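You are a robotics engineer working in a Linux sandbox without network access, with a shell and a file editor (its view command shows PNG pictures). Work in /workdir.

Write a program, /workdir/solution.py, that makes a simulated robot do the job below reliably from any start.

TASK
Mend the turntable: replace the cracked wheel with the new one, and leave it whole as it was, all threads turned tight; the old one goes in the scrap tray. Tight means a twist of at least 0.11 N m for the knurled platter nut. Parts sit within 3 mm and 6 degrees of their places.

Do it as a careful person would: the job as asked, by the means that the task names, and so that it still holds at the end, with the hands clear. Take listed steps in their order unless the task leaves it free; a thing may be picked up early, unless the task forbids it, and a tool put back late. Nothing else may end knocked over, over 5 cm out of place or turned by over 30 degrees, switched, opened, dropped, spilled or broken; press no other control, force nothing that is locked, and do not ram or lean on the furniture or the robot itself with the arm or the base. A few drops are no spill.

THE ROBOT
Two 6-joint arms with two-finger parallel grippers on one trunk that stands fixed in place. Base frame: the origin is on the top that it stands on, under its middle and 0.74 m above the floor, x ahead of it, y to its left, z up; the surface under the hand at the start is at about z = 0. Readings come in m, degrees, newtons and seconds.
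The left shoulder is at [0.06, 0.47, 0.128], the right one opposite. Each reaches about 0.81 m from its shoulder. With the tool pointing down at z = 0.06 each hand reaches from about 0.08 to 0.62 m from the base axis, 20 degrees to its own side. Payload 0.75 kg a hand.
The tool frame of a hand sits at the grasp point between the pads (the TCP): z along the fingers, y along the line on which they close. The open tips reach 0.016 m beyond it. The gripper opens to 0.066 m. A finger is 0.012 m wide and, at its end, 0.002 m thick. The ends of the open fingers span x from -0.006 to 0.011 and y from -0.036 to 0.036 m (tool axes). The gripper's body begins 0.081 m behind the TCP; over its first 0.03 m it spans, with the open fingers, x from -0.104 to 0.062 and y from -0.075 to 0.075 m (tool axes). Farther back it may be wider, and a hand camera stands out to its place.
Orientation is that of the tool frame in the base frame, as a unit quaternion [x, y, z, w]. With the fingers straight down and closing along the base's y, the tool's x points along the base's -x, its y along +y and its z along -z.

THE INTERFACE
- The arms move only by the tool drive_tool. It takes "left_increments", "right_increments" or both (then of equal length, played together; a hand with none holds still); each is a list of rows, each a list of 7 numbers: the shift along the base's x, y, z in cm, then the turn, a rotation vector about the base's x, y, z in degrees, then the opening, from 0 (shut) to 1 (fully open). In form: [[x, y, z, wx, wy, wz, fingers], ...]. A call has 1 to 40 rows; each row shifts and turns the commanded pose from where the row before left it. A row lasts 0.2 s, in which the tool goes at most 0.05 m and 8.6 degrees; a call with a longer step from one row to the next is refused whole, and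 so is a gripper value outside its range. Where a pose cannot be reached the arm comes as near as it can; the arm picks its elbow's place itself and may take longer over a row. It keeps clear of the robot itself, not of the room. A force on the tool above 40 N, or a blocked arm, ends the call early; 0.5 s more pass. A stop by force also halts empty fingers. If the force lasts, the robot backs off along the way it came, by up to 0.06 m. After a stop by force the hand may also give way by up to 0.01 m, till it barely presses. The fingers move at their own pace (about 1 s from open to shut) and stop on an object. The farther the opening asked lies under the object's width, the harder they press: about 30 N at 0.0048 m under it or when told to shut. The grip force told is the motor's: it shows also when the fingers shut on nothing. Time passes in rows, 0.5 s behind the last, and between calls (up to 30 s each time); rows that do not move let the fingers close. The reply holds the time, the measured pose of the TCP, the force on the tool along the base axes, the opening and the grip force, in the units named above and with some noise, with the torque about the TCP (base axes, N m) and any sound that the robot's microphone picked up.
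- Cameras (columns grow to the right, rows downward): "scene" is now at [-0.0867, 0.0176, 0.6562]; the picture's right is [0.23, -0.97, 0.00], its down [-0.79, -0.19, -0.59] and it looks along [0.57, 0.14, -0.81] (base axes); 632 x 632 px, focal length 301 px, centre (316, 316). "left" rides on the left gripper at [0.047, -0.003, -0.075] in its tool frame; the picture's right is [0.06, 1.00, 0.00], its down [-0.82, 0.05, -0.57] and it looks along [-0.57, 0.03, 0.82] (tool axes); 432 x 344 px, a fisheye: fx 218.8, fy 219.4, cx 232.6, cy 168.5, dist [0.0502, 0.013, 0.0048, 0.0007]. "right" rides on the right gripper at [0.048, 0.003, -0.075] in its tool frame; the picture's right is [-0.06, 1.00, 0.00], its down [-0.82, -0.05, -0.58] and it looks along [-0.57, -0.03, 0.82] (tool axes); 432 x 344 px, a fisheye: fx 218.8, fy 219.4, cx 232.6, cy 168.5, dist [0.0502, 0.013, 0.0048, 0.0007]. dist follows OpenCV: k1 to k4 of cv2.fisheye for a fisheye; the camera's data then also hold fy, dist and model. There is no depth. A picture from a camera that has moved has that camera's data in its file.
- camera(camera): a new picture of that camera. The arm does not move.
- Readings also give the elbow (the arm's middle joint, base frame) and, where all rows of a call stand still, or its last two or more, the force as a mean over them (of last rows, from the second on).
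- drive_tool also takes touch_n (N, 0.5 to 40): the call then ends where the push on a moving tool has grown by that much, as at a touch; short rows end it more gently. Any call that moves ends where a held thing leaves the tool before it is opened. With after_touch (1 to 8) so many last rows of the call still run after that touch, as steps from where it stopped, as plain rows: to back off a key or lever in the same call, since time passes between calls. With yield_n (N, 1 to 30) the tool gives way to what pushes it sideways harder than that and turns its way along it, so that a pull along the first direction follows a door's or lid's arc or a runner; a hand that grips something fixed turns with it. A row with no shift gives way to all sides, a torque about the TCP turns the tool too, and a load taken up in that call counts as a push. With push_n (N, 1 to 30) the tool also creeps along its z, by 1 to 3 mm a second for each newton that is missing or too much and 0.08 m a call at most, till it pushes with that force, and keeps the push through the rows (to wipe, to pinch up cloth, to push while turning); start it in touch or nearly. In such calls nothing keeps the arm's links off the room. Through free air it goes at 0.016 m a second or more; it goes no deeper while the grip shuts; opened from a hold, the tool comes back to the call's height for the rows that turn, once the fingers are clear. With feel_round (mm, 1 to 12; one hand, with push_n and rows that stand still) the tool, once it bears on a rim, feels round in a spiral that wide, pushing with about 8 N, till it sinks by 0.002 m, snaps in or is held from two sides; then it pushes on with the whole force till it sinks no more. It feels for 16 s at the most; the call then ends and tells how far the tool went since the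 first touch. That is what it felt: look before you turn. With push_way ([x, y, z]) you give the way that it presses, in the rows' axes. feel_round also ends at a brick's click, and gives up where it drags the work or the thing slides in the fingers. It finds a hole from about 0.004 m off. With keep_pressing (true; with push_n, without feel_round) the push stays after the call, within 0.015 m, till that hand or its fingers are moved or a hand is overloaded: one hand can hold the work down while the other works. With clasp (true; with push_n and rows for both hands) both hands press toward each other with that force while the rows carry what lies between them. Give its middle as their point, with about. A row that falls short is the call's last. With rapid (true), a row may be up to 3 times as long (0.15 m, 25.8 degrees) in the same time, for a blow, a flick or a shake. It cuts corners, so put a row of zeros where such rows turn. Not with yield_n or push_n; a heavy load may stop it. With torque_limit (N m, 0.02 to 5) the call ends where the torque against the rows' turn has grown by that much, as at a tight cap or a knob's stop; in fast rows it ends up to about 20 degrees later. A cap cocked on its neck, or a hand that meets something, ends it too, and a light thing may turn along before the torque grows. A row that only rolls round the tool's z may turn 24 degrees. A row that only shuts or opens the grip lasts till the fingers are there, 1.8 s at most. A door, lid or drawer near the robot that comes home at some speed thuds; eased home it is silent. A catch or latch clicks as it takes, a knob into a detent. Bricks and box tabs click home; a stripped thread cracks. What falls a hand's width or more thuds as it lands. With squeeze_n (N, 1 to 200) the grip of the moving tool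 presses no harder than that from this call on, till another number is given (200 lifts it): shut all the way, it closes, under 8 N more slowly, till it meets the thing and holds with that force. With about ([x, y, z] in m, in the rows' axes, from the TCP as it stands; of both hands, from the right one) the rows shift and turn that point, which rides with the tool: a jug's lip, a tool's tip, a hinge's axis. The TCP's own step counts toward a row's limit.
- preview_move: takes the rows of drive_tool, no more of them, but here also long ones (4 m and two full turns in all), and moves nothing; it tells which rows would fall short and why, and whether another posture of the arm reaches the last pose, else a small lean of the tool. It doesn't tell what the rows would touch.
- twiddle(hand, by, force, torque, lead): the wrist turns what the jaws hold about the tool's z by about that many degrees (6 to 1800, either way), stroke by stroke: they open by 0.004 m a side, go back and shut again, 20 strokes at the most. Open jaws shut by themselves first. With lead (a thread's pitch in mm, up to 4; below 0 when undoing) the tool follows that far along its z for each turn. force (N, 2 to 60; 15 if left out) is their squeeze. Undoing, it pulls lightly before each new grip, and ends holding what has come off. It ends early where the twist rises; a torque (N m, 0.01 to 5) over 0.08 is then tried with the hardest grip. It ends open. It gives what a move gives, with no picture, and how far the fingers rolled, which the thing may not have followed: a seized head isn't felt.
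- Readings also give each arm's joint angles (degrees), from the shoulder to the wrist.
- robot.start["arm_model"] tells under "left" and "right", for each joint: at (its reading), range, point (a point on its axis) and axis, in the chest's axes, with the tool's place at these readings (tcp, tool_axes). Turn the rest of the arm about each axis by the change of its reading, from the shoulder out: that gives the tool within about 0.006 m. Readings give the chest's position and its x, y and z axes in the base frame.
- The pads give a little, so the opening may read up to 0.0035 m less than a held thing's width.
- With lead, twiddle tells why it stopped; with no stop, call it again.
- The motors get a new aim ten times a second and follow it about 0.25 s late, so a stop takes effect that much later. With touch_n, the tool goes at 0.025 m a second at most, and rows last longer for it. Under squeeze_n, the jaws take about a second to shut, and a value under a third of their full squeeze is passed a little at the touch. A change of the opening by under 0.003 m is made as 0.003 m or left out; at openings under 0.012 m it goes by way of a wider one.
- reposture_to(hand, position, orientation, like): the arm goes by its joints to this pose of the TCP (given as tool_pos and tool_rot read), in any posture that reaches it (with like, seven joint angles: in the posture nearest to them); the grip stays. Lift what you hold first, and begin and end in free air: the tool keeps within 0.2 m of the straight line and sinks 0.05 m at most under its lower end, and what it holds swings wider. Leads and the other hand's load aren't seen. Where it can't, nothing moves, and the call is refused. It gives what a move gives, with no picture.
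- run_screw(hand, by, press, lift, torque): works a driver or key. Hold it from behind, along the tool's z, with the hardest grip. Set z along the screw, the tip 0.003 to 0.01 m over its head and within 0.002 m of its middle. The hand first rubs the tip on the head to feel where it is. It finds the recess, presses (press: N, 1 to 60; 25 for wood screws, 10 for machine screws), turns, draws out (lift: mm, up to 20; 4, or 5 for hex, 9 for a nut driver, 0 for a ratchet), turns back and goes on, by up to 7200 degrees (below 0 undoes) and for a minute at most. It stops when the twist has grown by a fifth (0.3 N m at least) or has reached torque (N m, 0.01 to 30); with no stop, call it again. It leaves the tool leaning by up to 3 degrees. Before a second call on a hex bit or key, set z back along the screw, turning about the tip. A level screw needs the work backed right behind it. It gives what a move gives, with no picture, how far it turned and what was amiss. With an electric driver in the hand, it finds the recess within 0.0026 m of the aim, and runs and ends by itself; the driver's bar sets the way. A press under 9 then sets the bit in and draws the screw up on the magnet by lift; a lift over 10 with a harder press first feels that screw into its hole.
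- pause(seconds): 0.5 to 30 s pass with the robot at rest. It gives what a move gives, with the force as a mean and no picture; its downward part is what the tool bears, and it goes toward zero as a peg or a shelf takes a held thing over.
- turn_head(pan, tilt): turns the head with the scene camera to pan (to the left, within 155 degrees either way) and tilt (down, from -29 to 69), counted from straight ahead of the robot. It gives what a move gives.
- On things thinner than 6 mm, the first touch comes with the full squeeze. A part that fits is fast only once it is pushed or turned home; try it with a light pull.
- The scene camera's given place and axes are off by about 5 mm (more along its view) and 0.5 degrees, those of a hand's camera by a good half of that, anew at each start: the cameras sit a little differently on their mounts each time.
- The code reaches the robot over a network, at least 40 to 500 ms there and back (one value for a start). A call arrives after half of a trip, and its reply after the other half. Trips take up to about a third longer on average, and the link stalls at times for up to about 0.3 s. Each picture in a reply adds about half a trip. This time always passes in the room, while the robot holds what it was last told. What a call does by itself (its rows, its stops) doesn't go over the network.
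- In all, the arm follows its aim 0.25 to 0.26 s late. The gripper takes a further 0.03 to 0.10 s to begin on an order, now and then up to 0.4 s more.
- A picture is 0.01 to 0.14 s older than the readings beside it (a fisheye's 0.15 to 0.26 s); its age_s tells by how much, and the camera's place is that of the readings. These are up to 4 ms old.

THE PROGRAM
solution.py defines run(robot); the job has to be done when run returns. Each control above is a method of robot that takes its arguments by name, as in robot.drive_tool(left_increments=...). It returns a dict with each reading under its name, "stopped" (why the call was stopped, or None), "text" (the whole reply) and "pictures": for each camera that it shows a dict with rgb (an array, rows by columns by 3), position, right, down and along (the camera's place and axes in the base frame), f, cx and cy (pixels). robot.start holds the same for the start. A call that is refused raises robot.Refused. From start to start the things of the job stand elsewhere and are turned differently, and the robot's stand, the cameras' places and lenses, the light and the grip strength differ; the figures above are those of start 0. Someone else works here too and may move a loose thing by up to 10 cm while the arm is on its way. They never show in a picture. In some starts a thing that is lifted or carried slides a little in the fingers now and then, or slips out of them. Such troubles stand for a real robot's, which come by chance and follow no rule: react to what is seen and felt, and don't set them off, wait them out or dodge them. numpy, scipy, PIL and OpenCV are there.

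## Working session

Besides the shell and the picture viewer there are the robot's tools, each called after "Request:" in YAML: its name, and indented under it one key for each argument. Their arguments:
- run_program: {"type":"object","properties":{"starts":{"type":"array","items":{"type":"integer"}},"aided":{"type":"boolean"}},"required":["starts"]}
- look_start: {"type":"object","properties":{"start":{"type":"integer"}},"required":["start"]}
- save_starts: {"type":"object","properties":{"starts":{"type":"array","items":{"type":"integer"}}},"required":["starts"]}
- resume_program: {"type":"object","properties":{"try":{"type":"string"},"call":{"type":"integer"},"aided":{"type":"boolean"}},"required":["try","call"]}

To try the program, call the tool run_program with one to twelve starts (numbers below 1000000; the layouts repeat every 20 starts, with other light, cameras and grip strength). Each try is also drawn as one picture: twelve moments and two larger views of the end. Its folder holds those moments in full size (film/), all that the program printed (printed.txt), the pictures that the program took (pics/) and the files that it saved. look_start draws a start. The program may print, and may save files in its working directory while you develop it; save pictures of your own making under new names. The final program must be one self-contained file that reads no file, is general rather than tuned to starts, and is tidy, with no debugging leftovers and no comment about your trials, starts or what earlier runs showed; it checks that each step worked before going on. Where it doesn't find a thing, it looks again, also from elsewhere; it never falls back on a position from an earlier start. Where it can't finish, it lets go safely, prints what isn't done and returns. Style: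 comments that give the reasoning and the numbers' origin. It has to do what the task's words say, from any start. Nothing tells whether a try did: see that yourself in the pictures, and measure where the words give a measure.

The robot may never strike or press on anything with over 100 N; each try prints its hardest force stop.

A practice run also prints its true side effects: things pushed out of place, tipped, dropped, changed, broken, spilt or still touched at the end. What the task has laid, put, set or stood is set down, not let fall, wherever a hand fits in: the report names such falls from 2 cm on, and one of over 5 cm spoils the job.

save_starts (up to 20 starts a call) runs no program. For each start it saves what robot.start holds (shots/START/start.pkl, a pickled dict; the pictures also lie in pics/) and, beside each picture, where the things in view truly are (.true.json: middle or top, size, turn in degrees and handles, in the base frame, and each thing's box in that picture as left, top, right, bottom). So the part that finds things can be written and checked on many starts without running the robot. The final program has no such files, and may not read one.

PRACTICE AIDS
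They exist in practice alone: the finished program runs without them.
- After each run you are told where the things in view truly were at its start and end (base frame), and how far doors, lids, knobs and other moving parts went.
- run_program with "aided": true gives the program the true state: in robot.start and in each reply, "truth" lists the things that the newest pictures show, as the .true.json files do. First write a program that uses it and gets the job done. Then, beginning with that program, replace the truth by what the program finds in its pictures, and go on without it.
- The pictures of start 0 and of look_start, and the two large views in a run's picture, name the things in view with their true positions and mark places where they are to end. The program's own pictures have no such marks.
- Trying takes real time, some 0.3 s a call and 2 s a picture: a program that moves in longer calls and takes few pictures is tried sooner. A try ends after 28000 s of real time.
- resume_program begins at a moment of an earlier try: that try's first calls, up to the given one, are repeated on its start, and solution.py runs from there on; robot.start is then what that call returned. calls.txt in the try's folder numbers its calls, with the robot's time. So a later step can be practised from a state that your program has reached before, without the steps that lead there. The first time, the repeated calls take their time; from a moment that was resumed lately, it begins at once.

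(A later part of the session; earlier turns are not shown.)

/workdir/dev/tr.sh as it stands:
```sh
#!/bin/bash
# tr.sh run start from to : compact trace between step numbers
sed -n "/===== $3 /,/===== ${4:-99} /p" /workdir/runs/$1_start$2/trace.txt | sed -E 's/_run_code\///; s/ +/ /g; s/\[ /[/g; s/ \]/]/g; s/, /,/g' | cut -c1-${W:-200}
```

Request:
run_program:
  starts: [103,205,313,415,516,617,718,819,900,1011,1106,1207]
  aided: true

```text
start 103: the program ran to its end; ended at 806 s after 570 calls; force stops 0; side effects: none; picture: runs/018_start103/film.png
truly, at the start (base frame, m): turntable case middle [0.389, 0.087, 0.057], turned -84.0 degrees; new wheel middle [0.175, -0.154, 0.004], turned 60.0 degrees; platter middle [0.387, 0.113, 0.084], turned -84.0 degrees; knurled platter nut middle [0.387, 0.113, 0.113], turned -84.0 degrees; scrap tray top [0.356, -0.166, 0.004], turned -31.0 degrees; scrap tray middle [0.356, -0.166, 0.011], turned -31.0 degrees; service leaflet middle [0.662, 0.108, 0.133], turned -86.0 degrees
truly, at the end (base frame, m): turntable case middle [0.389, 0.087, 0.057], turned -84.0 degrees; platter middle [0.386, 0.113, 0.084], turned -92.0 degrees; knurled platter nut middle [0.386, 0.113, 0.113], turned 3.0 degrees; cracked wheel middle [0.352, -0.168, 0.008], turned -24.0 degrees; scrap tray top [0.356, -0.166, 0.004], turned -31.0 degrees; scrap tray middle [0.356, -0.166, 0.011], turned -31.0 degrees
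The nut is tight; the wrist read 0.20 N m.
END 570

start 205: the program ran to its end; ended at 913 s after 632 calls; force stops 0; side effects: none; picture: runs/018_start205/film.png
truly, at the start (base frame, m): turntable case middle [0.26, 0.121, 0.057], turned -85.0 degrees; new wheel middle [0.261, -0.193, 0.004], turned -26.0 degrees; platter middle [0.257, 0.147, 0.084], turned -85.0 degrees; knurled platter nut middle [0.257, 0.147, 0.113], turned -85.0 degrees; scrap tray top [0.431, -0.101, 0.004], turned -91.0 degrees; scrap tray middle [0.431, -0.101, 0.011], turned -91.0 degrees; service leaflet middle [0.651, 0.155, 0.133], turned -82.0 degrees
truly, at the end (base frame, m): turntable case middle [0.259, 0.122, 0.057], turned -85.0 degrees; platter middle [0.257, 0.148, 0.084], turned -84.0 degrees; knurled platter nut middle [0.257, 0.148, 0.113], turned -49.0 degrees; cracked wheel middle [0.433, -0.098, 0.008], turned -88.0 degrees; scrap tray top [0.432, -0.101, 0.004], turned -91.0 degrees; scrap tray middle [0.432, -0.101, 0.011], turned -91.0 degrees
Trouble in fit_wheel: the new wheel is not where it was
The nut is tight; the wrist read 0.23 N m.
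END 632

start 313: the program ran to its end; ended at 835 s after 618 calls; force stops 0; side effects: none; picture: runs/018_start313/film.png
truly, at the start (base frame, m): turntable case middle [0.281, 0.156, 0.057], turned -157.0 degrees; new wheel middle [0.306, -0.066, 0.004], turned 123.0 degrees; platter middle [0.305, 0.166, 0.084], turned -157.0 degrees; knurled platter nut middle [0.305, 0.166, 0.113], turned -157.0 degrees; scrap tray top [0.339, -0.203, 0.004], turned -120.0 degrees; scrap tray middle [0.339, -0.203, 0.011], turned -120.0 degrees; service leaflet middle [0.596, 0.044, 0.133], turned -99.0 degrees
truly, at the end (base frame, m): turntable case middle [0.281, 0.157, 0.057], turned -156.0 degrees; platter middle [0.305, 0.168, 0.084], turned -156.0 degrees; knurled platter nut middle [0.305, 0.167, 0.113], turned -77.0 degrees; cracked wheel middle [0.337, -0.203, 0.008], turned -123.0 degrees; scrap tray top [0.339, -0.203, 0.004], turned -120.0 degrees; scrap tray middle [0.339, -0.203, 0.011], turned -120.0 degrees
The nut is tight; the wrist read 0.22 N m.
END 618

start 415: the program ran to its end; ended at 862 s after 609 calls; force stops 1, the hardest at 40 N; side effects: none; picture: runs/018_start415/film.png
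truly, at the start (base frame, m): turntable case middle [0.252, 0.259, 0.057], turned -126.0 degrees; new wheel middle [0.349, 0.059, 0.004], turned 92.0 degrees; platter middle [0.267, 0.28, 0.084], turned -126.0 degrees; knurled platter nut middle [0.267, 0.28, 0.113], turned -126.0 degrees; scrap tray top [0.181, -0.021, 0.004], turned -24.0 degrees
truly, at the end (base frame, m): turntable case middle [0.252, 0.26, 0.057], turned -125.0 degrees; platter middle [0.266, 0.281, 0.084], turned -117.0 degrees; knurled platter nut middle [0.267, 0.281, 0.113], turned -82.0 degrees; cracked wheel middle [0.181, -0.019, 0.008], turned -8.0 degrees; scrap tray top [0.181, -0.021, 0.004], turned -24.0 degrees; service leaflet middle [0.58, 0.194, 0.133], turned -83.0 degrees
Trouble in remove_cap: stopped in row 4 (right hand): the force on the tool passed its limit at 40 N (the readings are from after the stop); the commanded pose is now the measured one
The nut is tight; the wrist read 0.22 N m.
END 609

start 516: the program ran to its end; ended at 904 s after 609 calls; force stops 0; side effects: none; picture: runs/018_start516/film.png
truly, at the start (base frame, m): turntable case middle [0.18, 0.015, 0.057], turned -95.0 degrees; new wheel middle [0.123, -0.186, 0.004], turned 3.0 degrees; platter middle [0.182, 0.041, 0.084], turned -95.0 degrees; knurled platter nut middle [0.182, 0.041, 0.113], turned -95.0 degrees; scrap tray top [0.301, -0.26, 0.004], turned 111.0 degrees; service leaflet middle [0.45, 0.112, 0.133], turned -103.0 degrees; scrap tray middle [0.301, -0.26, 0.011], turned 111.0 degrees
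truly, at the end (base frame, m): turntable case middle [0.18, 0.015, 0.057], turned -95.0 degrees; platter middle [0.182, 0.041, 0.084], turned -89.0 degrees; knurled platter nut middle [0.182, 0.041, 0.113], turned -22.0 degrees; cracked wheel middle [0.297, -0.26, 0.008], turned 111.0 degrees; scrap tray top [0.301, -0.26, 0.004], turned 111.0 degrees; scrap tray middle [0.301, -0.26, 0.011], turned 111.0 degrees; service leaflet middle [0.45, 0.112, 0.133], turned -103.0 degrees
Trouble in remove_platter: the platter has slipped out of the fingers
Trouble in fit_platter: the platter has turned in the fingers
The nut is tight; the wrist read 0.22 N m.
END 609

start 617: the program ran to its end; ended at 892 s after 597 calls; force stops 0; side effects: none; picture: runs/018_start617/film.png
truly, at the start (base frame, m): turntable case middle [0.263, 0.265, 0.057], turned -75.0 degrees; new wheel middle [0.403, -0.009, 0.004], turned -168.0 degrees; platter middle [0.257, 0.29, 0.084], turned -75.0 degrees; knurled platter nut middle [0.257, 0.29, 0.113], turned -75.0 degrees; scrap tray top [0.281, -0.121, 0.004], turned -77.0 degrees; service leaflet middle [0.562, 0.21, 0.133], turned -85.0 degrees; scrap tray middle [0.281, -0.121, 0.011], turned -77.0 degrees
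truly, at the end (base frame, m): turntable case middle [0.263, 0.265, 0.057], turned -75.0 degrees; platter middle [0.257, 0.29, 0.084], turned -76.0 degrees; knurled platter nut middle [0.257, 0.29, 0.113], turned 7.0 degrees; cracked wheel middle [0.278, -0.119, 0.008], turned -27.0 degrees; scrap tray top [0.281, -0.121, 0.004], turned -77.0 degrees; service leaflet middle [0.562, 0.21, 0.133], turned -85.0 degrees; scrap tray middle [0.281, -0.121, 0.011], turned -77.0 degrees
The nut is tight; the wrist read 0.22 N m.
END 597

start 718: the program ran to its end; ended at 798 s after 593 calls; force stops 0; side effects: none; picture: runs/018_start718/film.png
truly, at the start (base frame, m): turntable case middle [0.248, 0.111, 0.057], turned -65.0 degrees; new wheel middle [0.445, 0.053, 0.004], turned 56.0 degrees; platter middle [0.237, 0.135, 0.084], turned -65.0 degrees; knurled platter nut middle [0.237, 0.135, 0.113], turned -65.0 degrees; scrap tray top [0.357, -0.174, 0.004], turned -112.0 degrees; scrap tray middle [0.357, -0.174, 0.011], turned -112.0 degrees; service leaflet middle [0.64, 0.113, 0.133], turned -98.0 degrees
truly, at the end (base frame, m): turntable case middle [0.248, 0.111, 0.057], turned -65.0 degrees; platter middle [0.237, 0.135, 0.084], turned -63.0 degrees; knurled platter nut middle [0.237, 0.135, 0.113], turned -11.0 degrees; cracked wheel middle [0.356, -0.174, 0.008], turned -84.0 degrees; scrap tray top [0.357, -0.174, 0.004], turned -112.0 degrees; scrap tray middle [0.357, -0.174, 0.011], turned -112.0 degrees
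Trouble in fit_platter: the platter has slipped out of the fingers
The nut is tight; the wrist read 0.23 N m.
END 593

start 819: the program ran to its end; ended at 820 s after 567 calls; force stops 0; side effects: none; picture: runs/018_start819/film.png
truly, at the start (base frame, m): turntable case middle [0.295, 0.174, 0.057], turned -65.0 degrees; new wheel middle [0.231, -0.171, 0.004], turned -114.0 degrees; platter middle [0.284, 0.198, 0.084], turned -65.0 degrees; knurled platter nut middle [0.284, 0.198, 0.113], turned -65.0 degrees; scrap tray top [0.349, -0.095, 0.004], turned -143.0 degrees; scrap tray middle [0.349, -0.095, 0.011], turned -143.0 degrees; service leaflet middle [0.619, 0.02, 0.133], turned -76.0 degrees
truly, at the end (base frame, m): turntable case middle [0.295, 0.175, 0.057], turned -64.0 degrees; platter middle [0.284, 0.199, 0.084], turned -64.0 degrees; knurled platter nut middle [0.283, 0.198, 0.113], turned 29.0 degrees; cracked wheel middle [0.348, -0.094, 0.008], turned 37.0 degrees; scrap tray top [0.35, -0.094, 0.004], turned -143.0 degrees; scrap tray middle [0.35, -0.094, 0.011], turned -143.0 degrees
The nut is tight; the wrist read 0.20 N m.
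END 567

start 900: the program ran to its end; ended at 865 s after 577 calls; force stops 0; side effects: none; picture: runs/018_start900/film.png
truly, at the start (base frame, m): turntable case middle [0.259, 0.189, 0.057], turned -43.0 degrees; new wheel middle [0.234, -0.153, 0.004], turned 145.0 degrees; platter middle [0.24, 0.206, 0.084], turned -43.0 degrees; knurled platter nut middle [0.24, 0.206, 0.113], turned -43.0 degrees; scrap tray top [0.419, -0.113, 0.004], turned -56.0 degrees; scrap tray middle [0.419, -0.113, 0.011], turned -56.0 degrees
truly, at the end (base frame, m): turntable case middle [0.259, 0.19, 0.057], turned -43.0 degrees; platter middle [0.239, 0.208, 0.084], turned -41.0 degrees; knurled platter nut middle [0.24, 0.207, 0.113], turned -1.0 degrees; cracked wheel middle [0.416, -0.116, 0.008], turned -60.0 degrees; scrap tray top [0.42, -0.112, 0.004], turned -56.0 degrees
The nut is tight; the wrist read 0.20 N m.
END 577

start 1011: the program ran to its end; ended at 824 s after 548 calls; force stops 0; side effects: none; picture: runs/018_start1011/film.png
truly, at the start (base frame, m): turntable case middle [0.386, 0.093, 0.057], turned -87.0 degrees; new wheel middle [0.33, -0.13, 0.004], turned 149.0 degrees; platter middle [0.385, 0.119, 0.084], turned -87.0 degrees; knurled platter nut middle [0.385, 0.119, 0.113], turned -87.0 degrees; scrap tray top [0.184, -0.067, 0.004], turned 0.0 degrees; scrap tray middle [0.184, -0.067, 0.011], turned 0.0 degrees; service leaflet middle [0.645, -0.043, 0.133], turned -87.0 degrees
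truly, at the end (base frame, m): turntable case middle [0.386, 0.093, 0.057], turned -87.0 degrees; platter middle [0.385, 0.119, 0.084], turned -92.0 degrees; knurled platter nut middle [0.385, 0.119, 0.113], turned -36.0 degrees; cracked wheel middle [0.183, -0.064, 0.008], turned 0.0 degrees; scrap tray top [0.184, -0.067, 0.004], turned 0.0 degrees
Trouble in fit_wheel: the new wheel is not where it was
The nut is tight; the wrist read 0.22 N m.
END 548

start 1106: the program ran to its end; ended at 906 s after 573 calls; force stops 0; side effects: none; picture: runs/018_start1106/film.png
truly, at the start (base frame, m): turntable case middle [0.295, 0.064, 0.057], turned -94.0 degrees; new wheel middle [0.162, -0.176, 0.004], turned 48.0 degrees; platter middle [0.297, 0.09, 0.084], turned -94.0 degrees; knurled platter nut middle [0.297, 0.09, 0.113], turned -94.0 degrees; scrap tray top [0.325, -0.198, 0.004], turned -64.0 degrees; scrap tray middle [0.325, -0.198, 0.011], turned -64.0 degrees; service leaflet middle [0.602, -0.111, 0.133], turned -90.0 degrees
truly, at the end (base frame, m): turntable case middle [0.294, 0.065, 0.057], turned -94.0 degrees; platter middle [0.296, 0.091, 0.084], turned -101.0 degrees; knurled platter nut middle [0.296, 0.091, 0.113], turned -3.0 degrees; cracked wheel middle [0.323, -0.198, 0.008], turned -41.0 degrees; scrap tray top [0.325, -0.198, 0.004], turned -64.0 degrees; scrap tray middle [0.325, -0.198, 0.011], turned -64.0 degrees
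The nut is tight; the wrist read 0.22 N m.
END 573

start 1207: the program ran to its end; ended at 834 s after 601 calls; force stops 0; side effects: none; picture: runs/018_start1207/film.png
truly, at the start (base frame, m): turntable case middle [0.184, 0.233, 0.057], turned -73.0 degrees; new wheel middle [0.162, -0.102, 0.004], turned 145.0 degrees; platter middle [0.176, 0.258, 0.084], turned -73.0 degrees; knurled platter nut middle [0.176, 0.258, 0.113], turned -73.0 degrees; scrap tray top [0.301, -0.107, 0.004], turned -99.0 degrees; service leaflet middle [0.492, 0.028, 0.133], turned -86.0 degrees; scrap tray middle [0.301, -0.107, 0.011], turned -99.0 degrees
truly, at the end (base frame, m): turntable case middle [0.184, 0.233, 0.057], turned -73.0 degrees; platter middle [0.176, 0.258, 0.084], turned -96.0 degrees; knurled platter nut middle [0.176, 0.258, 0.113], turned -1.0 degrees; cracked wheel middle [0.301, -0.109, 0.008], turned -116.0 degrees; scrap tray top [0.301, -0.107, 0.004], turned -99.0 degrees; scrap tray middle [0.301, -0.107, 0.011], turned -99.0 degrees
The nut is tight; the wrist read 0.22 N m.
END 601
```

```bash
cd /workdir && cat > dev/why.sh <<'EOF'
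#!/bin/bash
# why.sh run start before after
grep -B${3:-10} -A${4:-2} "^TROUBLE" /workdir/runs/$1_start$2/trace.txt | sed -E 's/_run_code\///; s/ +/ /g; s/\[ /[/g; s/ \]/]/g; s/, /,/g' | cut -c1-${W:-170}
EOF
chmod +x dev/why.sh; for s in 205 1011; do dev/why.sh 018 $s 9 0; grep "TRUTH new wheel" runs/018_start$s/trace.txt | head -4; echo; done; dev/why.sh 018 415 12 12
```

```text
 250 432.0 L take/reach_round/open n=1 p=[310.5 468. 234.] F=[-4.7,-0.7,-3.0] Tz=0.03 w=55.9 q6=0.1 
 251 439.9 L reach_round/travel/arrive n=36 p=[143.7 -83.3 52.5] F=[-0.1,0.6,2.0] Tz=0.03 w=55.9 q6=-0.9 
 252 440.9 L travel/arrive/creep n=2 p=[139.2 -83.7 50.] F=[-0.7,-3.3,3.5] Tz=-0.05 w=55.9 q6=-0.8 
 253 441.9 L travel/arrive/creep n=2 p=[140. -81.5 46.3] F=[1.2,-4.7,2.6] Tz=0.0 w=55.9 q6=-0.8 
 creep miss [-0.21 -0.74 3.53]
 254 cam left take/reach_round/see_part
 TRUTH new wheel (0.187,-0.141,0.004) 19.0 0
 fit 110 0.93 moved [1.04 1.39 5.53] [0.02 0.05 0.]
 part new wheel [185.03 -137.52 0.] in tool [-67.03 35.97 51.06] dz 3.7
TROUBLE the new wheel is not where it was ['fit_wheel','fetch','take','reach_round','see']
        TRUTH new wheel (0.261, -0.193, 0.004) -26.0 0
        TRUTH new wheel (0.259, -0.193, 0.016) -27.0 1
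        TRUTH new wheel (0.187, -0.141, 0.004) 19.0 0
        TRUTH new wheel (0.188, -0.142, 0.015) 19.0 0

 154 280.5 R take/reach_round/open n=1 p=[308.4 -470.6 231.] F=[0.6,0.4,1.1] Tz=0.02 w=55.9 q6=-0.1 
 155 285.6 R reach_round/travel/arrive n=22 p=[335.3 -130.5 44.3] F=[1.0,1.9,2.0] Tz=-0.06 w=55.9 q6=11.0 
 156 287.9 R reach_round/travel/arrive n=8 p=[337.1 -128.9 57.1] F=[0.5,1.9,3.1] Tz=-0.04 w=55.9 q6=10.0 
 157 289.3 R travel/arrive/creep n=3 p=[335.4 -129.4 51.7] F=[1.4,1.0,3.7] Tz=-0.01 w=55.9 q6=10.0 
 creep miss [-0.25 0.03 -0.7]
 158 cam right take/reach_round/see_part
 TRUTH new wheel (0.273,-0.199,0.004) 137.0 0
 fit 0 0.0 moved [0. 0. 0.] [0. 0. 0.]
 part new wheel
TROUBLE the new wheel is not where it was ['fit_wheel','fetch','take','reach_round','see']
        TRUTH new wheel (0.33, -0.13, 0.004) 149.0 0
        TRUTH new wheel (0.273, -0.199, 0.004) 137.0 0
        TRUTH new wheel (0.273, -0.201, 0.015) 136.0 0
        TRUTH new wheel (0.209, 0.047, 0.004) 106.0 0

 134 232.6 R remove_cap/pull_cap_braced/press n=2 p=[216.8 222.7 88.9] F=[-2.9,-15.1,-0.6] Tz=-0.01 w=0.0 q6=1.4 
 135 233.5 R remove_cap/pull_cap_braced/press n=2 p=[217.9 224.1 89.7] F=[1.2,4.6,2.7] Tz=-0.01 w=0.0 q6=1.4 
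 136 234.5 R remove_cap/pull_cap_braced/press n=2 p=[218. 224.6 90.1] F=[0.3,2.6,2.9] Tz=-0.03 w=0.0 q6=1.4 
 137 235.5 R remove_cap/pull_cap_braced/press n=2 p=[218. 224.7 88.8] F=[-0.4,-1.4,2.0] Tz=-0.01 w=0.0 q6=1.4 
 138 236.5 R remove_cap/pull_cap_braced/press n=2 p=[218.2 224.9 88.1] F=[1.1,1.3,2.8] Tz=0.01 w=0.0 q6=1.4 
 139 237.4 R remove_cap/pull_cap_braced/press n=2 p=[218.2 224.3 83.4] F=[0.6,-0.1,2.2] Tz=0.02 w=0.0 q6=1.4 
 140 238.4 R remove_cap/pull_cap_braced/press n=2 p=[218.3 224.9 83.4] F=[1.6,5.9,5.1] Tz=0.0 w=0.0 q6=1.4 
 141 239.4 R remove_cap/pull_cap_braced/press n=2 p=[218.5 226.1 83.2] F=[2.2,9.3,9.1] Tz=0.01 w=0.0 q6=1.4 
 press True at [229.83 224.03 75.87] goal [228.97 222.88 74.61]
 142 240.8 R pull_cap_braced/bear_down/strain n=4 p=[218.6 226. 83.1] F=[1.9,8.2,13.6] Tz=0.07 w=0.0 q6=1.6 
 143 242.2 R pull_cap_braced/bear_down/strain n=4 p=[218.5 226.1 82.9] F=[-1.8,-9.2,21.0] Tz=0.12 w=0.0 q6=1.9 
 144 243.6 R pull_cap_braced/bear_down/strain n=4 p=[220.3 225.4 85.1] F=[-2.5,-13.4,-0.9] Tz=-0.03 w=0.0 q6=2.2 stopped in row 4 (right hand): the force on the tool pass
TROUBLE stopped in row 4 (right hand): the force on the tool passed its limit at 40 N (the readings are from after the stop); the commanded pose is now the measured one [
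 -- recover
 145 244.8 L _recover/recover/relax n=3 p=[250.4 341.6 87.7] F=[2.3,-1.8,-3.8] Tz=0.01 w=12.6 q6=107.3 ['stops so far: 1,the hardest at 40 N']
 146 245.8 L _recover/recover/open n=1 p=[250.5 341.6 87.8] F=[2.0,-0.7,-1.8] Tz=-0.01 w=28.6 q6=107.3 ['stops so far: 1,the hardest at 40 N']
 147 246.9 R _recover/recover/relax n=3 p=[220.4 226.7 83.4] F=[2.4,7.8,6.7] Tz=0.1 w=0.0 q6=2.4 ['stops so far: 1,the hardest at 40 N']
 148 247.9 R _recover/recover/open n=1 p=[228.1 224.8 83.5] F=[4.6,11.0,8.5] Tz=0.17 w=15.8 q6=2.8 ['stops so far: 1,the hardest at 40 N']
 149 255.3 R recover/withdraw/go n=34 p=[304.6 -461.9 237.3] F=[-3.5,0.3,-3.6] Tz=-0.03 w=16.0 q6=0.8 ['stops so far: 1,the hardest at 40 N']
 150 256.1 R _recover/recover/anchor n=0 p=[306.7 -465.6 225.6] F=[0.0,-0.5,2.7] Tz=-0.01 w=16.0 q6=0.3 ['stops so far: 1,the hardest at 40 N']
 151 263.5 L recover/withdraw/go n=34 p=[302.7 465.8 231.2] F=[-3.3,-0.2,-3.3] Tz=0.02 w=28.6 q6=-3.7 ['stops so far: 1,the hardest at 40 N']
 152 264.3 L _recover/recover/anchor n=0 p=[303.6 467.2 231.1] F=[1.9,-1.6,3.1] Tz=-0.01 w=28.6 q6=-4.4 ['stops so far: 1,the hardest at 40 N']
 153 cam scene _recover/recover/overview
 fit 126 0.5 moved [-0.87 -1.43 0.96] [-0. -0. -0.52]
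 154 266.1 L remove_cap/reach_round/open n=1 p=[303.7 467.2 231.1] F=[1.7,-0.4,2.4] Tz=-0.03 w=28.6 q6=-4.4 ['stops so far: 1,the hardest at 40 N']
```

```bash
cd /workdir && dev/why.sh 018 516 12 1; grep "TRUTH platter" runs/018_start516/trace.txt | tr -s ' ' | tr '\n' ';'; echo; echo; dev/why.sh 018 718 12 1;  grep "TRUTH platter" runs/018_start718/trace.txt | tr -s ' ' | tr '\n' ';'
```

```text
 part platter [175.69 35.7 62.] in tool [2.28 -0.15 84.91] dz 0.2
 80 146.3 L take/reach_round/creep n=7 p=[180. 33.2 111.2] F=[0.2,-1.8,2.8] Tz=-0.01 w=54.1 q6=2.0 
 81 147.4 L take/reach_round/creep n=2 p=[181.2 32.3 108.2] F=[0.6,-4.0,3.0] Tz=0.02 w=54.1 q6=1.9 
 creep miss [0.35 0.12 2.22]
 82 cam left reach_round/see_part/see_case
 fit 119 0.47 moved [-0.37 0.19 0.34] [-0.09 -0.03 -0.06]
 case [173.27 9.42] -95.1 tool in case [-24.78 0.48 108.95] tilt [-0.06 0.18] offs [0. -0.07 -0.02 2.32 1.1 -1.67] shift [3.16 0.07 0.26]
 part platter [175.69 35.7 62.] in tool [1.65 0.03 46.95] dz 0.3
 83 148.9 L take/reach_round/creep n=2 p=[181.3 32.6 107.] F=[1.0,-2.0,3.2] Tz=0.05 w=54.1 q6=1.9 
 creep miss [0.17 -0.58 -0.75]
 84 150.7 L take/grip/open n=1 p=[182.1 32.8 107.1] F=[-0.5,3.6,3.3] Tz=0.01 w=36.5 q6=2.1 
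 85 153.4 L take/rise/go n=12 p=[182. 33.2 155.5] F=[-1.5,4.7,-1.7] Tz=0.0 w=0.0 q6=2.3 stopped in row 9 (left hand): the held thing left the tool; the commanded pose is 
TROUBLE the platter has slipped out of the fingers ['remove_platter','park','fetch','take','rise','go','drive','play']
 -- recover
--
 318 cam left logged/fit_platter/fetch
 TRUTH platter (0.338,0.504,0.031) -9.0 1
 fit 90 0.94 moved [-0.03 -0.42 -0.02] [-0.15 0.85 -0.]
 held True platter [2.49 -0.02 44.04] tilt [0.73 0.18] off seat [-477.73 122.16 -52.23]
 319 543.1 L slide_on/travel/arrive n=40 p=[214. 123.7 191.3] F=[-2.8,7.3,-6.5] Tz=-0.05 w=35.8 q6=3.1 
 320 547.0 L slide_on/travel/arrive n=16 p=[186.7 32.7 177.6] F=[-0.1,-1.6,1.1] Tz=-0.01 w=35.8 q6=2.4 
 321 548.3 L travel/arrive/creep n=3 p=[183.4 31. 173.9] F=[0.2,-1.5,0.9] Tz=0.01 w=35.8 q6=2.3 
 creep miss [-0.68 0.11 -0.91]
 322 cam left fit_platter/fit_loosely/slide_on
 TRUTH platter (0.184,0.041,0.138) -89.0 1
 fit 20 0.2 moved [-0.88 -0.04 4.36] [2. 2.35 0.]
 held False platter [2.49 -0.02 44.04] tilt None off seat [-0.01 0.82 67.91]
TROUBLE the platter has turned in the fingers ['fit_platter','fit_loosely','slide_on','look']
 -- recover
 TRUTH platter (0.182, 0.041, 0.084) -95.0 0; TRUTH platter (0.182, 0.041, 0.084) -92.0 0; TRUTH platter (0.182, 0.042, 0.09) -91.0 1; TRUTH platter (0.34, 0.506, 0.022) -10.0 0; TRUTH platter (0.338, 0.504, 0.031) -9.0 1; TRUTH platter (0.184, 0.041, 0.138) -89.0 1; TRUTH platter (0.3, 0.471, 0.191) -15.0 0; TRUTH platter (0.332, 0.502, 0.022) -9.0 0; TRUTH platter (0.33, 0.501, 0.032) -8.0 1; TRUTH platter (0.182, 0.04, 0.151) -89.0 0; TRUTH platter (0.183, 0.041, 0.141) -89.0 0; TRUTH platter (0.182, 0.041, 0.084) -89.0 0;

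 part platter [342.93 472.7 0.] in tool [2.6 0.27 48.29] dz -1.0
 304 479.4 L take/reach_round/creep n=2 p=[338.6 476.9 46.4] F=[1.3,-0.2,2.9] Tz=0.05 w=54.0 q6=0.7 
 305 480.4 L take/reach_round/creep n=2 p=[339.9 478.7 45.1] F=[0.8,-0.3,3.4] Tz=0.05 w=54.0 q6=0.7 
 306 481.3 L take/reach_round/creep n=2 p=[338.2 478.4 43.2] F=[2.0,0.4,2.8] Tz=0.05 w=54.0 q6=0.9 
 creep miss [1.16 -0.83 2.78]
 307 482.3 L take/grip/open n=1 p=[337.7 478.1 43.] F=[1.0,0.8,3.8] Tz=-0.01 w=37.2 q6=0.8 
 308 483.6 L take/rise/go n=4 p=[335.3 478.5 55.7] F=[0.3,-0.6,-8.1] Tz=-0.05 w=37.2 q6=0.5 
 309 cam left logged/fit_platter/fetch
 TRUTH platter (0.333,0.477,0.034) 0.0 1
 fit 84 0.85 moved [-0.3 -0.5 -0.47] [0.02 0.85 -0.]
 held True platter [0.63 -0.35 41.89] tilt [0.89 1.05] off seat [-264.84 242.21 -49.01]
 310 485.9 L slide_on/travel/arrive n=40 p=[335.2 479.8 115.2] F=[2.7,-0.6,0.9] Tz=0.05 w=0.0 q6=0.6 stopped in row 6 (left hand): the held thing left the tool; the comma
TROUBLE the platter has slipped out of the fingers ['fit_platter','fit_loosely','slide_on','travel','arrive','drive','play']
 -- recover
 TRUTH platter (0.237, 0.135, 0.084) -65.0 0; TRUTH platter (0.237, 0.136, 0.143) -64.0 1; TRUTH platter (0.336, 0.476, 0.022) -1.0 0; TRUTH platter (0.333, 0.477, 0.034) 0.0 1; TRUTH platter (0.334, 0.475, 0.022) 0.0 0; TRUTH platter (0.33, 0.474, 0.032) 1.0 1; TRUTH platter (0.237, 0.135, 0.148) -63.0 1; TRUTH platter (0.237, 0.134, 0.14) -63.0 0; TRUTH platter (0.237, 0.134, 0.084) -63.0 0; TRUTH platter (0.237, 0.135, 0.084) -63.0 0;
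```

```bash
cd /workdir && for f in runs/018_*/trace.txt runs/015_*/trace.txt; do if grep -q bear_down $f; then echo -n "$(dirname $f | cut -c6-): "; grep -E "bear_down|pull_cap_braced/pull/strain|pull_cap_braced/relax" $f | sed -E 's/.* ([LR]) .*p=\[ *([-0-9.]+) +([-0-9.]+) +([-0-9.]+) *\] F=\[([^]]*)\].*/\1[\5]/; s/ //g' | tr '\n' ' ' | sed -E 's/\.[0-9]//g'; grep bear_down $f | head -1 | sed -E 's/.*(p=\[[^]]*\]).*/\1/'; fi; done
```

```text
018_start103: R[-0,1,16] R[3,5,23] R[1,3,28] L[0,-2,-1] L[-0,1,-7] L[1,-3,-2] R[0,1,0] p=[326.6  23.8  76.6]
018_start1106: R[2,4,16] R[0,1,23] R[0,2,25] R[0,2,27] L[1,-1,-4] L[1,-0,-13] L[0,-2,-2] R[0,0,1] p=[216.9  22.9  78. ]
018_start205: R[1,3,18] R[2,4,22] R[-1,-2,31] L[0,-1,-2] L[-0,-0,-10] L[0,-1,-3] R[-0,-0,2] p=[200.2  64.3  73.7]
018_start313: R[-0,-0,15] R[4,9,24] R[-2,-2,25] R[-0,0,32] L[-5,4,-10] L[-1,1,-3] L[0,-0,-3] R[-2,-8,-0] p=[271.7 118.1  79.1]
018_start415: R[1,8,13] R[-1,-9,21] R[-2,-13,-0] TROUBLEstoppedinrow4(righthand):theforceonthetoolpasseditslimitat40N(thereadingsarefromafterthestop);thecommandedposeisnowthemeasuredone['remove_cap','pull_cap_braced','bear_down','strain','play'] R[0,3,13] R[0,3,21] R[1,10,32] L[1,-1,-2] L[-1,1,-5] L[0,0,-3] R[-1,-4,-1] p=[218.6 226.   83.1]
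018_start617: R[2,3,18] R[1,7,26] L[0,-0,-5] L[2,-3,-14] L[-0,-1,-2] R[-2,-9,-0] p=[198.5 207.   82.8]
018_start718: R[1,3,19] R[0,3,29] L[-0,0,-1] L[-1,3,-5] L[-0,-0,-3] R[0,-0,-0] p=[202.   36.8  73.2]
018_start819: R[1,7,18] R[0,0,31] L[-0,2,-2] L[-1,0,-10] L[0,-0,-3] R[0,1,1] p=[257.1  91.5  73.2]
018_start900: R[-1,-1,16] R[4,14,28] L[-0,2,-4] L[-0,2,-14] L[0,1,-4] R[1,2,0] p=[242.9  93.8  75.3]
015_start0: R[1,5,17] R[-1,-4,29] L[-0,0,0] L[0,-0,-6] L[-2,2,-16] L[0,-0,-2] R[-0,-2,0] p=[244.7  97.8  75.3]
015_start1: R[-0,1,16] R[1,5,24] R[0,1,26] L[-0,2,-2] L[-0,2,-9] L[-0,5,-6] L[0,-1,-4] R[0,3,1] p=[174.8  95.5  76. ]
015_start10: R[1,2,17] R[1,4,22] R[-0,0,27] L[-1,2,-4] L[2,-2,-12] L[0,-1,-4] R[-1,-3,-0] p=[326.1  91.6  78.7]
015_start14: R[0,1,16] R[-0,1,32] L[-0,1,-2] L[-2,3,-8] L[0,0,-14] L[-2,4,-23] L[0,-0,-3] R[0,0,3] p=[160.7 105.8  79.7]
015_start2: R[0,8,15] R[0,1,28] L[-1,-0,-3] L[0,0,-11] L[-0,-0,-2] R[1,4,-0] p=[193.7 170.7  77.3]
015_start8: R[1,3,20] R[-1,-3,24] R[1,5,24] R[-1,-2,26] L[-0,0,-0] L[-2,3,-10] L[-0,2,-22] L[1,-3,-1] R[-0,-2,2] p=[253.5  20.8  77.7]
```

```bash
cd /workdir && for f in runs/018_*/trace.txt; do echo -n "$(dirname $f | cut -c6-): "; grep -c " wind" $f | tr '\n' ' '; grep " wind" $f | tail -1 | tr -s ' ' | awk '{for(i=(NF>19?NF-18:2);i<=NF;i++) printf "%s ", $i; print ""}'; done; grep -h " twist" runs/018_start103/trace.txt runs/018_start205/trace.txt; for f in runs/018_*/trace.txt; do echo -n "$(dirname $f | cut -c11-): "; sed -n '/===== 6/,/===== 7/p' $f | grep -E "proud|feel|push_home|snap'" | sed -E "s/.*(feel|strain).*F=\[[^,]*,[^,]*, ([^]]*)\].*/\1:\2/; s/ +/ /g" | tr '\n' ' '; echo; done
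```

```text
018_start1011: 6 110:3 95:7 80:2 65:5 50:3 35:6 20:2 5:3 -10:6 -25:6 -40:6 -55:3 -70:6 -85:14 -87:15 -89:17 -92:22 -94:21 -96:23 
018_start103: 6 125:5 110:3 95:5 80:1 65:6 50:2 35:3 20:0 5:1 -10:3 -25:2 -40:0 -55:-1 -70:1 -85:8 -99:17 -102:20 -104:20 -107:21 
018_start1106: 6 92:7 90:5 87:6 73:4 58:0 42:3 27:3 12:3 -2:-2 -18:-2 -33:-1 -48:1 -63:5 -77:3 -92:10 -94:16 -97:21 -99:22 -101:22 
018_start1207: 6 72:5 57:8 42:6 27:3 12:3 -3:3 -17:10 -20:5 -23:6 -25:8 -40:2 -55:4 -70:5 -85:9 -87:14 -89:18 -92:21 -94:19 -96:27 
018_start205: 6 65:-1 50:2 35:4 20:2 5:4 -10:3 -25:4 -40:5 -56:2 -70:7 -85:10 -87:8 -90:11 -92:11 -94:22 -97:14 -99:23 -102:22 -104:25 
018_start313: 6 25:11 22:8 20:9 18:5 15:5 13:8 -2:8 -17:2 -32:5 -47:1 -62:4 -77:13 -79:18 -82:17 -84:20 -86:17 -89:19 -91:23 -94:25 
018_start415: 6 -17:11 -20:8 -22:5 -25:10 -27:8 -30:7 -32:7 -47:5 -63:2 -78:6 -92:15 -95:12 -97:16 -100:19 -102:19 -104:18 -107:21 -109:20 -111:25 
018_start516: 6 79:4 65:2 50:3 35:5 20:2 4:3 -10:2 -26:5 -40:6 -55:3 -70:3 -85:15 -87:15 -90:15 -92:20 -95:16 -96:23 -99:21 -101:23 
018_start617: 6 64:4 49:5 34:3 19:6 4:2 -11:4 -26:4 -40:6 -56:-1 -70:6 -85:12 -88:18 -90:15 -93:13 -95:20 -97:16 -100:22 -102:21 -104:24 
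018_start718: 6 65:0 50:0 35:1 20:7 5:-3 -10:0 -26:-2 -40:1 -55:0 -70:1 -85:9 -87:11 -89:11 -92:12 -95:16 -97:17 -99:20 -102:22 -104:26 
018_start819: 6 140:1 124:0 110:5 94:2 80:4 65:4 50:2 35:2 20:3 4:1 -10:3 -26:4 -40:0 -55:6 -70:15 -72:18 -74:19 -77:18 -79:24 
018_start900: 6 92:4 77:7 62:-2 47:-1 32:0 17:2 2:2 -13:2 -28:2 -43:1 -58:3 -73:-3 -87:10 -90:10 -92:15 -95:16 -97:19 -99:21 -102:20 
        twist 0.057 [385.35 113.49 123.22]
        twist 0.073 [383.86 114.69 122.67]
        twist 0.07 [383.86 114.29 122.47]
        twist 0.05 [383.16 115.   121.7 ]
        twist 0.057 [383.85 114.29 122.47]
        twist 0.203 [383.16 113.9  121.87]
        twist 0.09 [252.66 151.09 123.84]
        twist 0.053 [252.46 151.19 123.45]
        twist 0.077 [252.26 151.19 122.94]
        twist 0.063 [251.96 151.49 122.75]
        twist 0.057 [252.16 151.59 122.15]
        twist 0.233 [252.16 150.29 122.54]
tart1011:  proud 1.8  HEARD 'snap' strain:18.9 
tart103:  proud 2.1 strain:19.9  HEARD 'snap' strain:24.5 
tart1106:  proud 2.3 strain:19.3  HEARD 'snap' strain:26.2 
tart1207:  proud 4.3  HEARD 'snap' feel:2.2 
tart205:  proud 1.2  HEARD 'snap' strain:21.1 
tart313:  proud 2.1  HEARD 'snap' strain:21.0 
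tart415:  proud 1.6  HEARD 'snap' strain:18.4 
tart516:  proud 1.5  HEARD 'snap' strain:20.1 
tart617:  proud 4.9 feel:10.7 strain:13.8 strain:21.3  HEARD 'snap' strain:26.1 
tart718:  proud 5.0  HEARD 'snap' feel:2.2 
tart819:  proud 1.0  HEARD 'snap' strain:19.1 
tart900:  proud 1.3  HEARD 'snap' strain:20.5 
```

```bash
cd /workdir && W=150 dev/tr.sh 018 103 9 10 | grep -v " wind" | tail -32 | head -20; for f in runs/018_*/trace.txt; do echo -n "$(dirname $f | cut -c10-): "; grep " twist" $f | tr -d '[]' | awk '{printf "%s ", $5}'; echo -n " | unscrew z: "; grep "unscrew/grip" $f | sed -E 's/.*p=\[ *([-0-9.]+) +([-0-9.]+) +([-0-9.]+) *\].*/\3/' | tr '\n' ' '; echo; done
```

```text
 400 645.1 L tighten_nut/reach_round/creep n=2 p=[384.1 109.2 128.] F=[-0.5,0.4,2.9] Tz=-0.03 w=39.5 q6=0.0 
 401 646.1 L tighten_nut/reach_round/creep n=2 p=[384.9 108.7 125.8] F=[2.6,-2.1,2.8] Tz=-0.01 w=39.5 q6=-0.1 
 creep miss [-0.11 -0.17 1.33]
 402 647.3 L logged/tighten_nut/relax n=3 p=[385.2 109. 125.9] F=[2.7,-2.8,0.2] Tz=0.0 w=39.5 q6=-0.3 
 403 649.2 L tighten_nut/roll_to/roll_by n=7 p=[384.9 108.9 124.9] F=[0.7,-2.6,0.3] Tz=0.02 w=39.5 q6=161.4 
 404 650.4 L tighten_nut/grip/open n=1 p=[384.6 108.9 124.9] F=[1.2,-1.5,0.4] Tz=-0.04 w=22.0 q6=161.7 
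 twist 0.057 [385.35 113.49 123.22]
 429 670.8 L logged/tighten_nut/open n=1 p=[384.7 109.9 124.2] F=[4.1,-3.8,0.5] Tz=0.0 w=34.3 q6=-160.7 
 430 674.3 L tighten_nut/roll_to/roll_by n=14 p=[384.6 109.8 124.3] F=[2.1,-3.1,-0.4] Tz=0.02 w=34.3 q6=161.9 
 431 675.2 L tighten_nut/grip/open n=1 p=[384.5 109.8 124.3] F=[2.0,-1.3,1.0] Tz=-0.01 w=22.0 q6=162.1 
 twist 0.073 [383.86 114.69 122.67]
 456 695.4 L logged/tighten_nut/open n=1 p=[384.2 109.5 123.7] F=[0.9,-1.7,-0.3] Tz=0.02 w=34.3 q6=-160.7 
 457 698.8 L tighten_nut/roll_to/roll_by n=14 p=[384.1 109.8 124.] F=[2.7,-2.4,-0.3] Tz=-0.03 w=34.3 q6=161.6 
 458 699.8 L tighten_nut/grip/open n=1 p=[384.4 109.6 124.] F=[1.1,-1.0,-0.2] Tz=0.0 w=21.3 q6=162.4 
 twist 0.07 [383.86 114.29 122.47]
 485 721.1 L logged/tighten_nut/open n=1 p=[384.2 109.1 123.6] F=[3.8,-3.7,-1.1] Tz=-0.01 w=34.3 q6=-152.8 
 486 724.5 L tighten_nut/roll_to/roll_by n=14 p=[383.8 110. 123.6] F=[0.7,-0.9,-0.3] Tz=-0.04 w=34.3 q6=161.5 
 487 725.5 L tighten_nut/grip/open n=1 p=[384.2 110.2 123.6] F=[-0.3,0.0,0.1] Tz=-0.03 w=21.3 q6=162.0 
 twist 0.05 [383.16 115. 121.7]
 512 745.6 L logged/tighten_nut/open n=1 p=[383.4 109.7 123.7] F=[-2.9,3.5,-3.5] Tz=0.03 w=34.3 q6=-160.5 
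start1011: 124. 123.73 123.68 123.45 123.42 122.32  | unscrew z: 125.9 125.6 126.4 126.6 127.2 127.4 127.7 
start103: 123.22 122.67 122.47 121.7 122.47 121.87  | unscrew z: 126.4 127.3 127.4 127.9 128.5 128.7 127.6 
start1106: 121.64 121.06 120.81 120.62 120.64 120.64  | unscrew z: 124.4 124.7 125.4 126. 126.9 127.6 127.9 
start1207: 124.8 125. 124.89 124.5 123.6 124.92  | unscrew z: 127.7 128.1 128.6 128.9 129.6 128.8 129.4 
start205: 123.84 123.45 122.94 122.75 122.15 122.54  | unscrew z: 124.3 124.8 125.3 125.8 126.4 126.7 127.1 
start313: 126.62 125.74 126.03 125.53 126.03 125.97  | unscrew z: 127.5 128.2 128.9 129.7 130.1 131.1 131.3 
start415: 125.43 125.12 124.32 124.63 123.82 124.42  | unscrew z: 126.9 127.3 128.1 128.6 129. 129.4 129.3 
start516: 125.88 125.46 124.98 124.38 123.97 124.36  | unscrew z: 123.5 123.6 124.1 124.5 125.1 125.3 125.5 
start617: 124.24 123.73 123.52 123.62 123.12 122.63  | unscrew z: 125.6 126.4 127. 127.5 127.8 128.5 127.8 
start718: 123.75 123.26 122.35 121.81 121.95 121.47  | unscrew z: 123.9 124.2 124.9 124.7 125. 124. 125. 
start819: 124.57 123.97 123.25 123.46 123.56 123.75  | unscrew z: 125.7 126.4 126.9 127.9 128.4 128.6 129.4 
start900: 125.64 125.14 124.44 124.15 124.44 124.84  | unscrew z: 127.3 127.9 128.1 128.5 128.4 128.9 129.5 
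```

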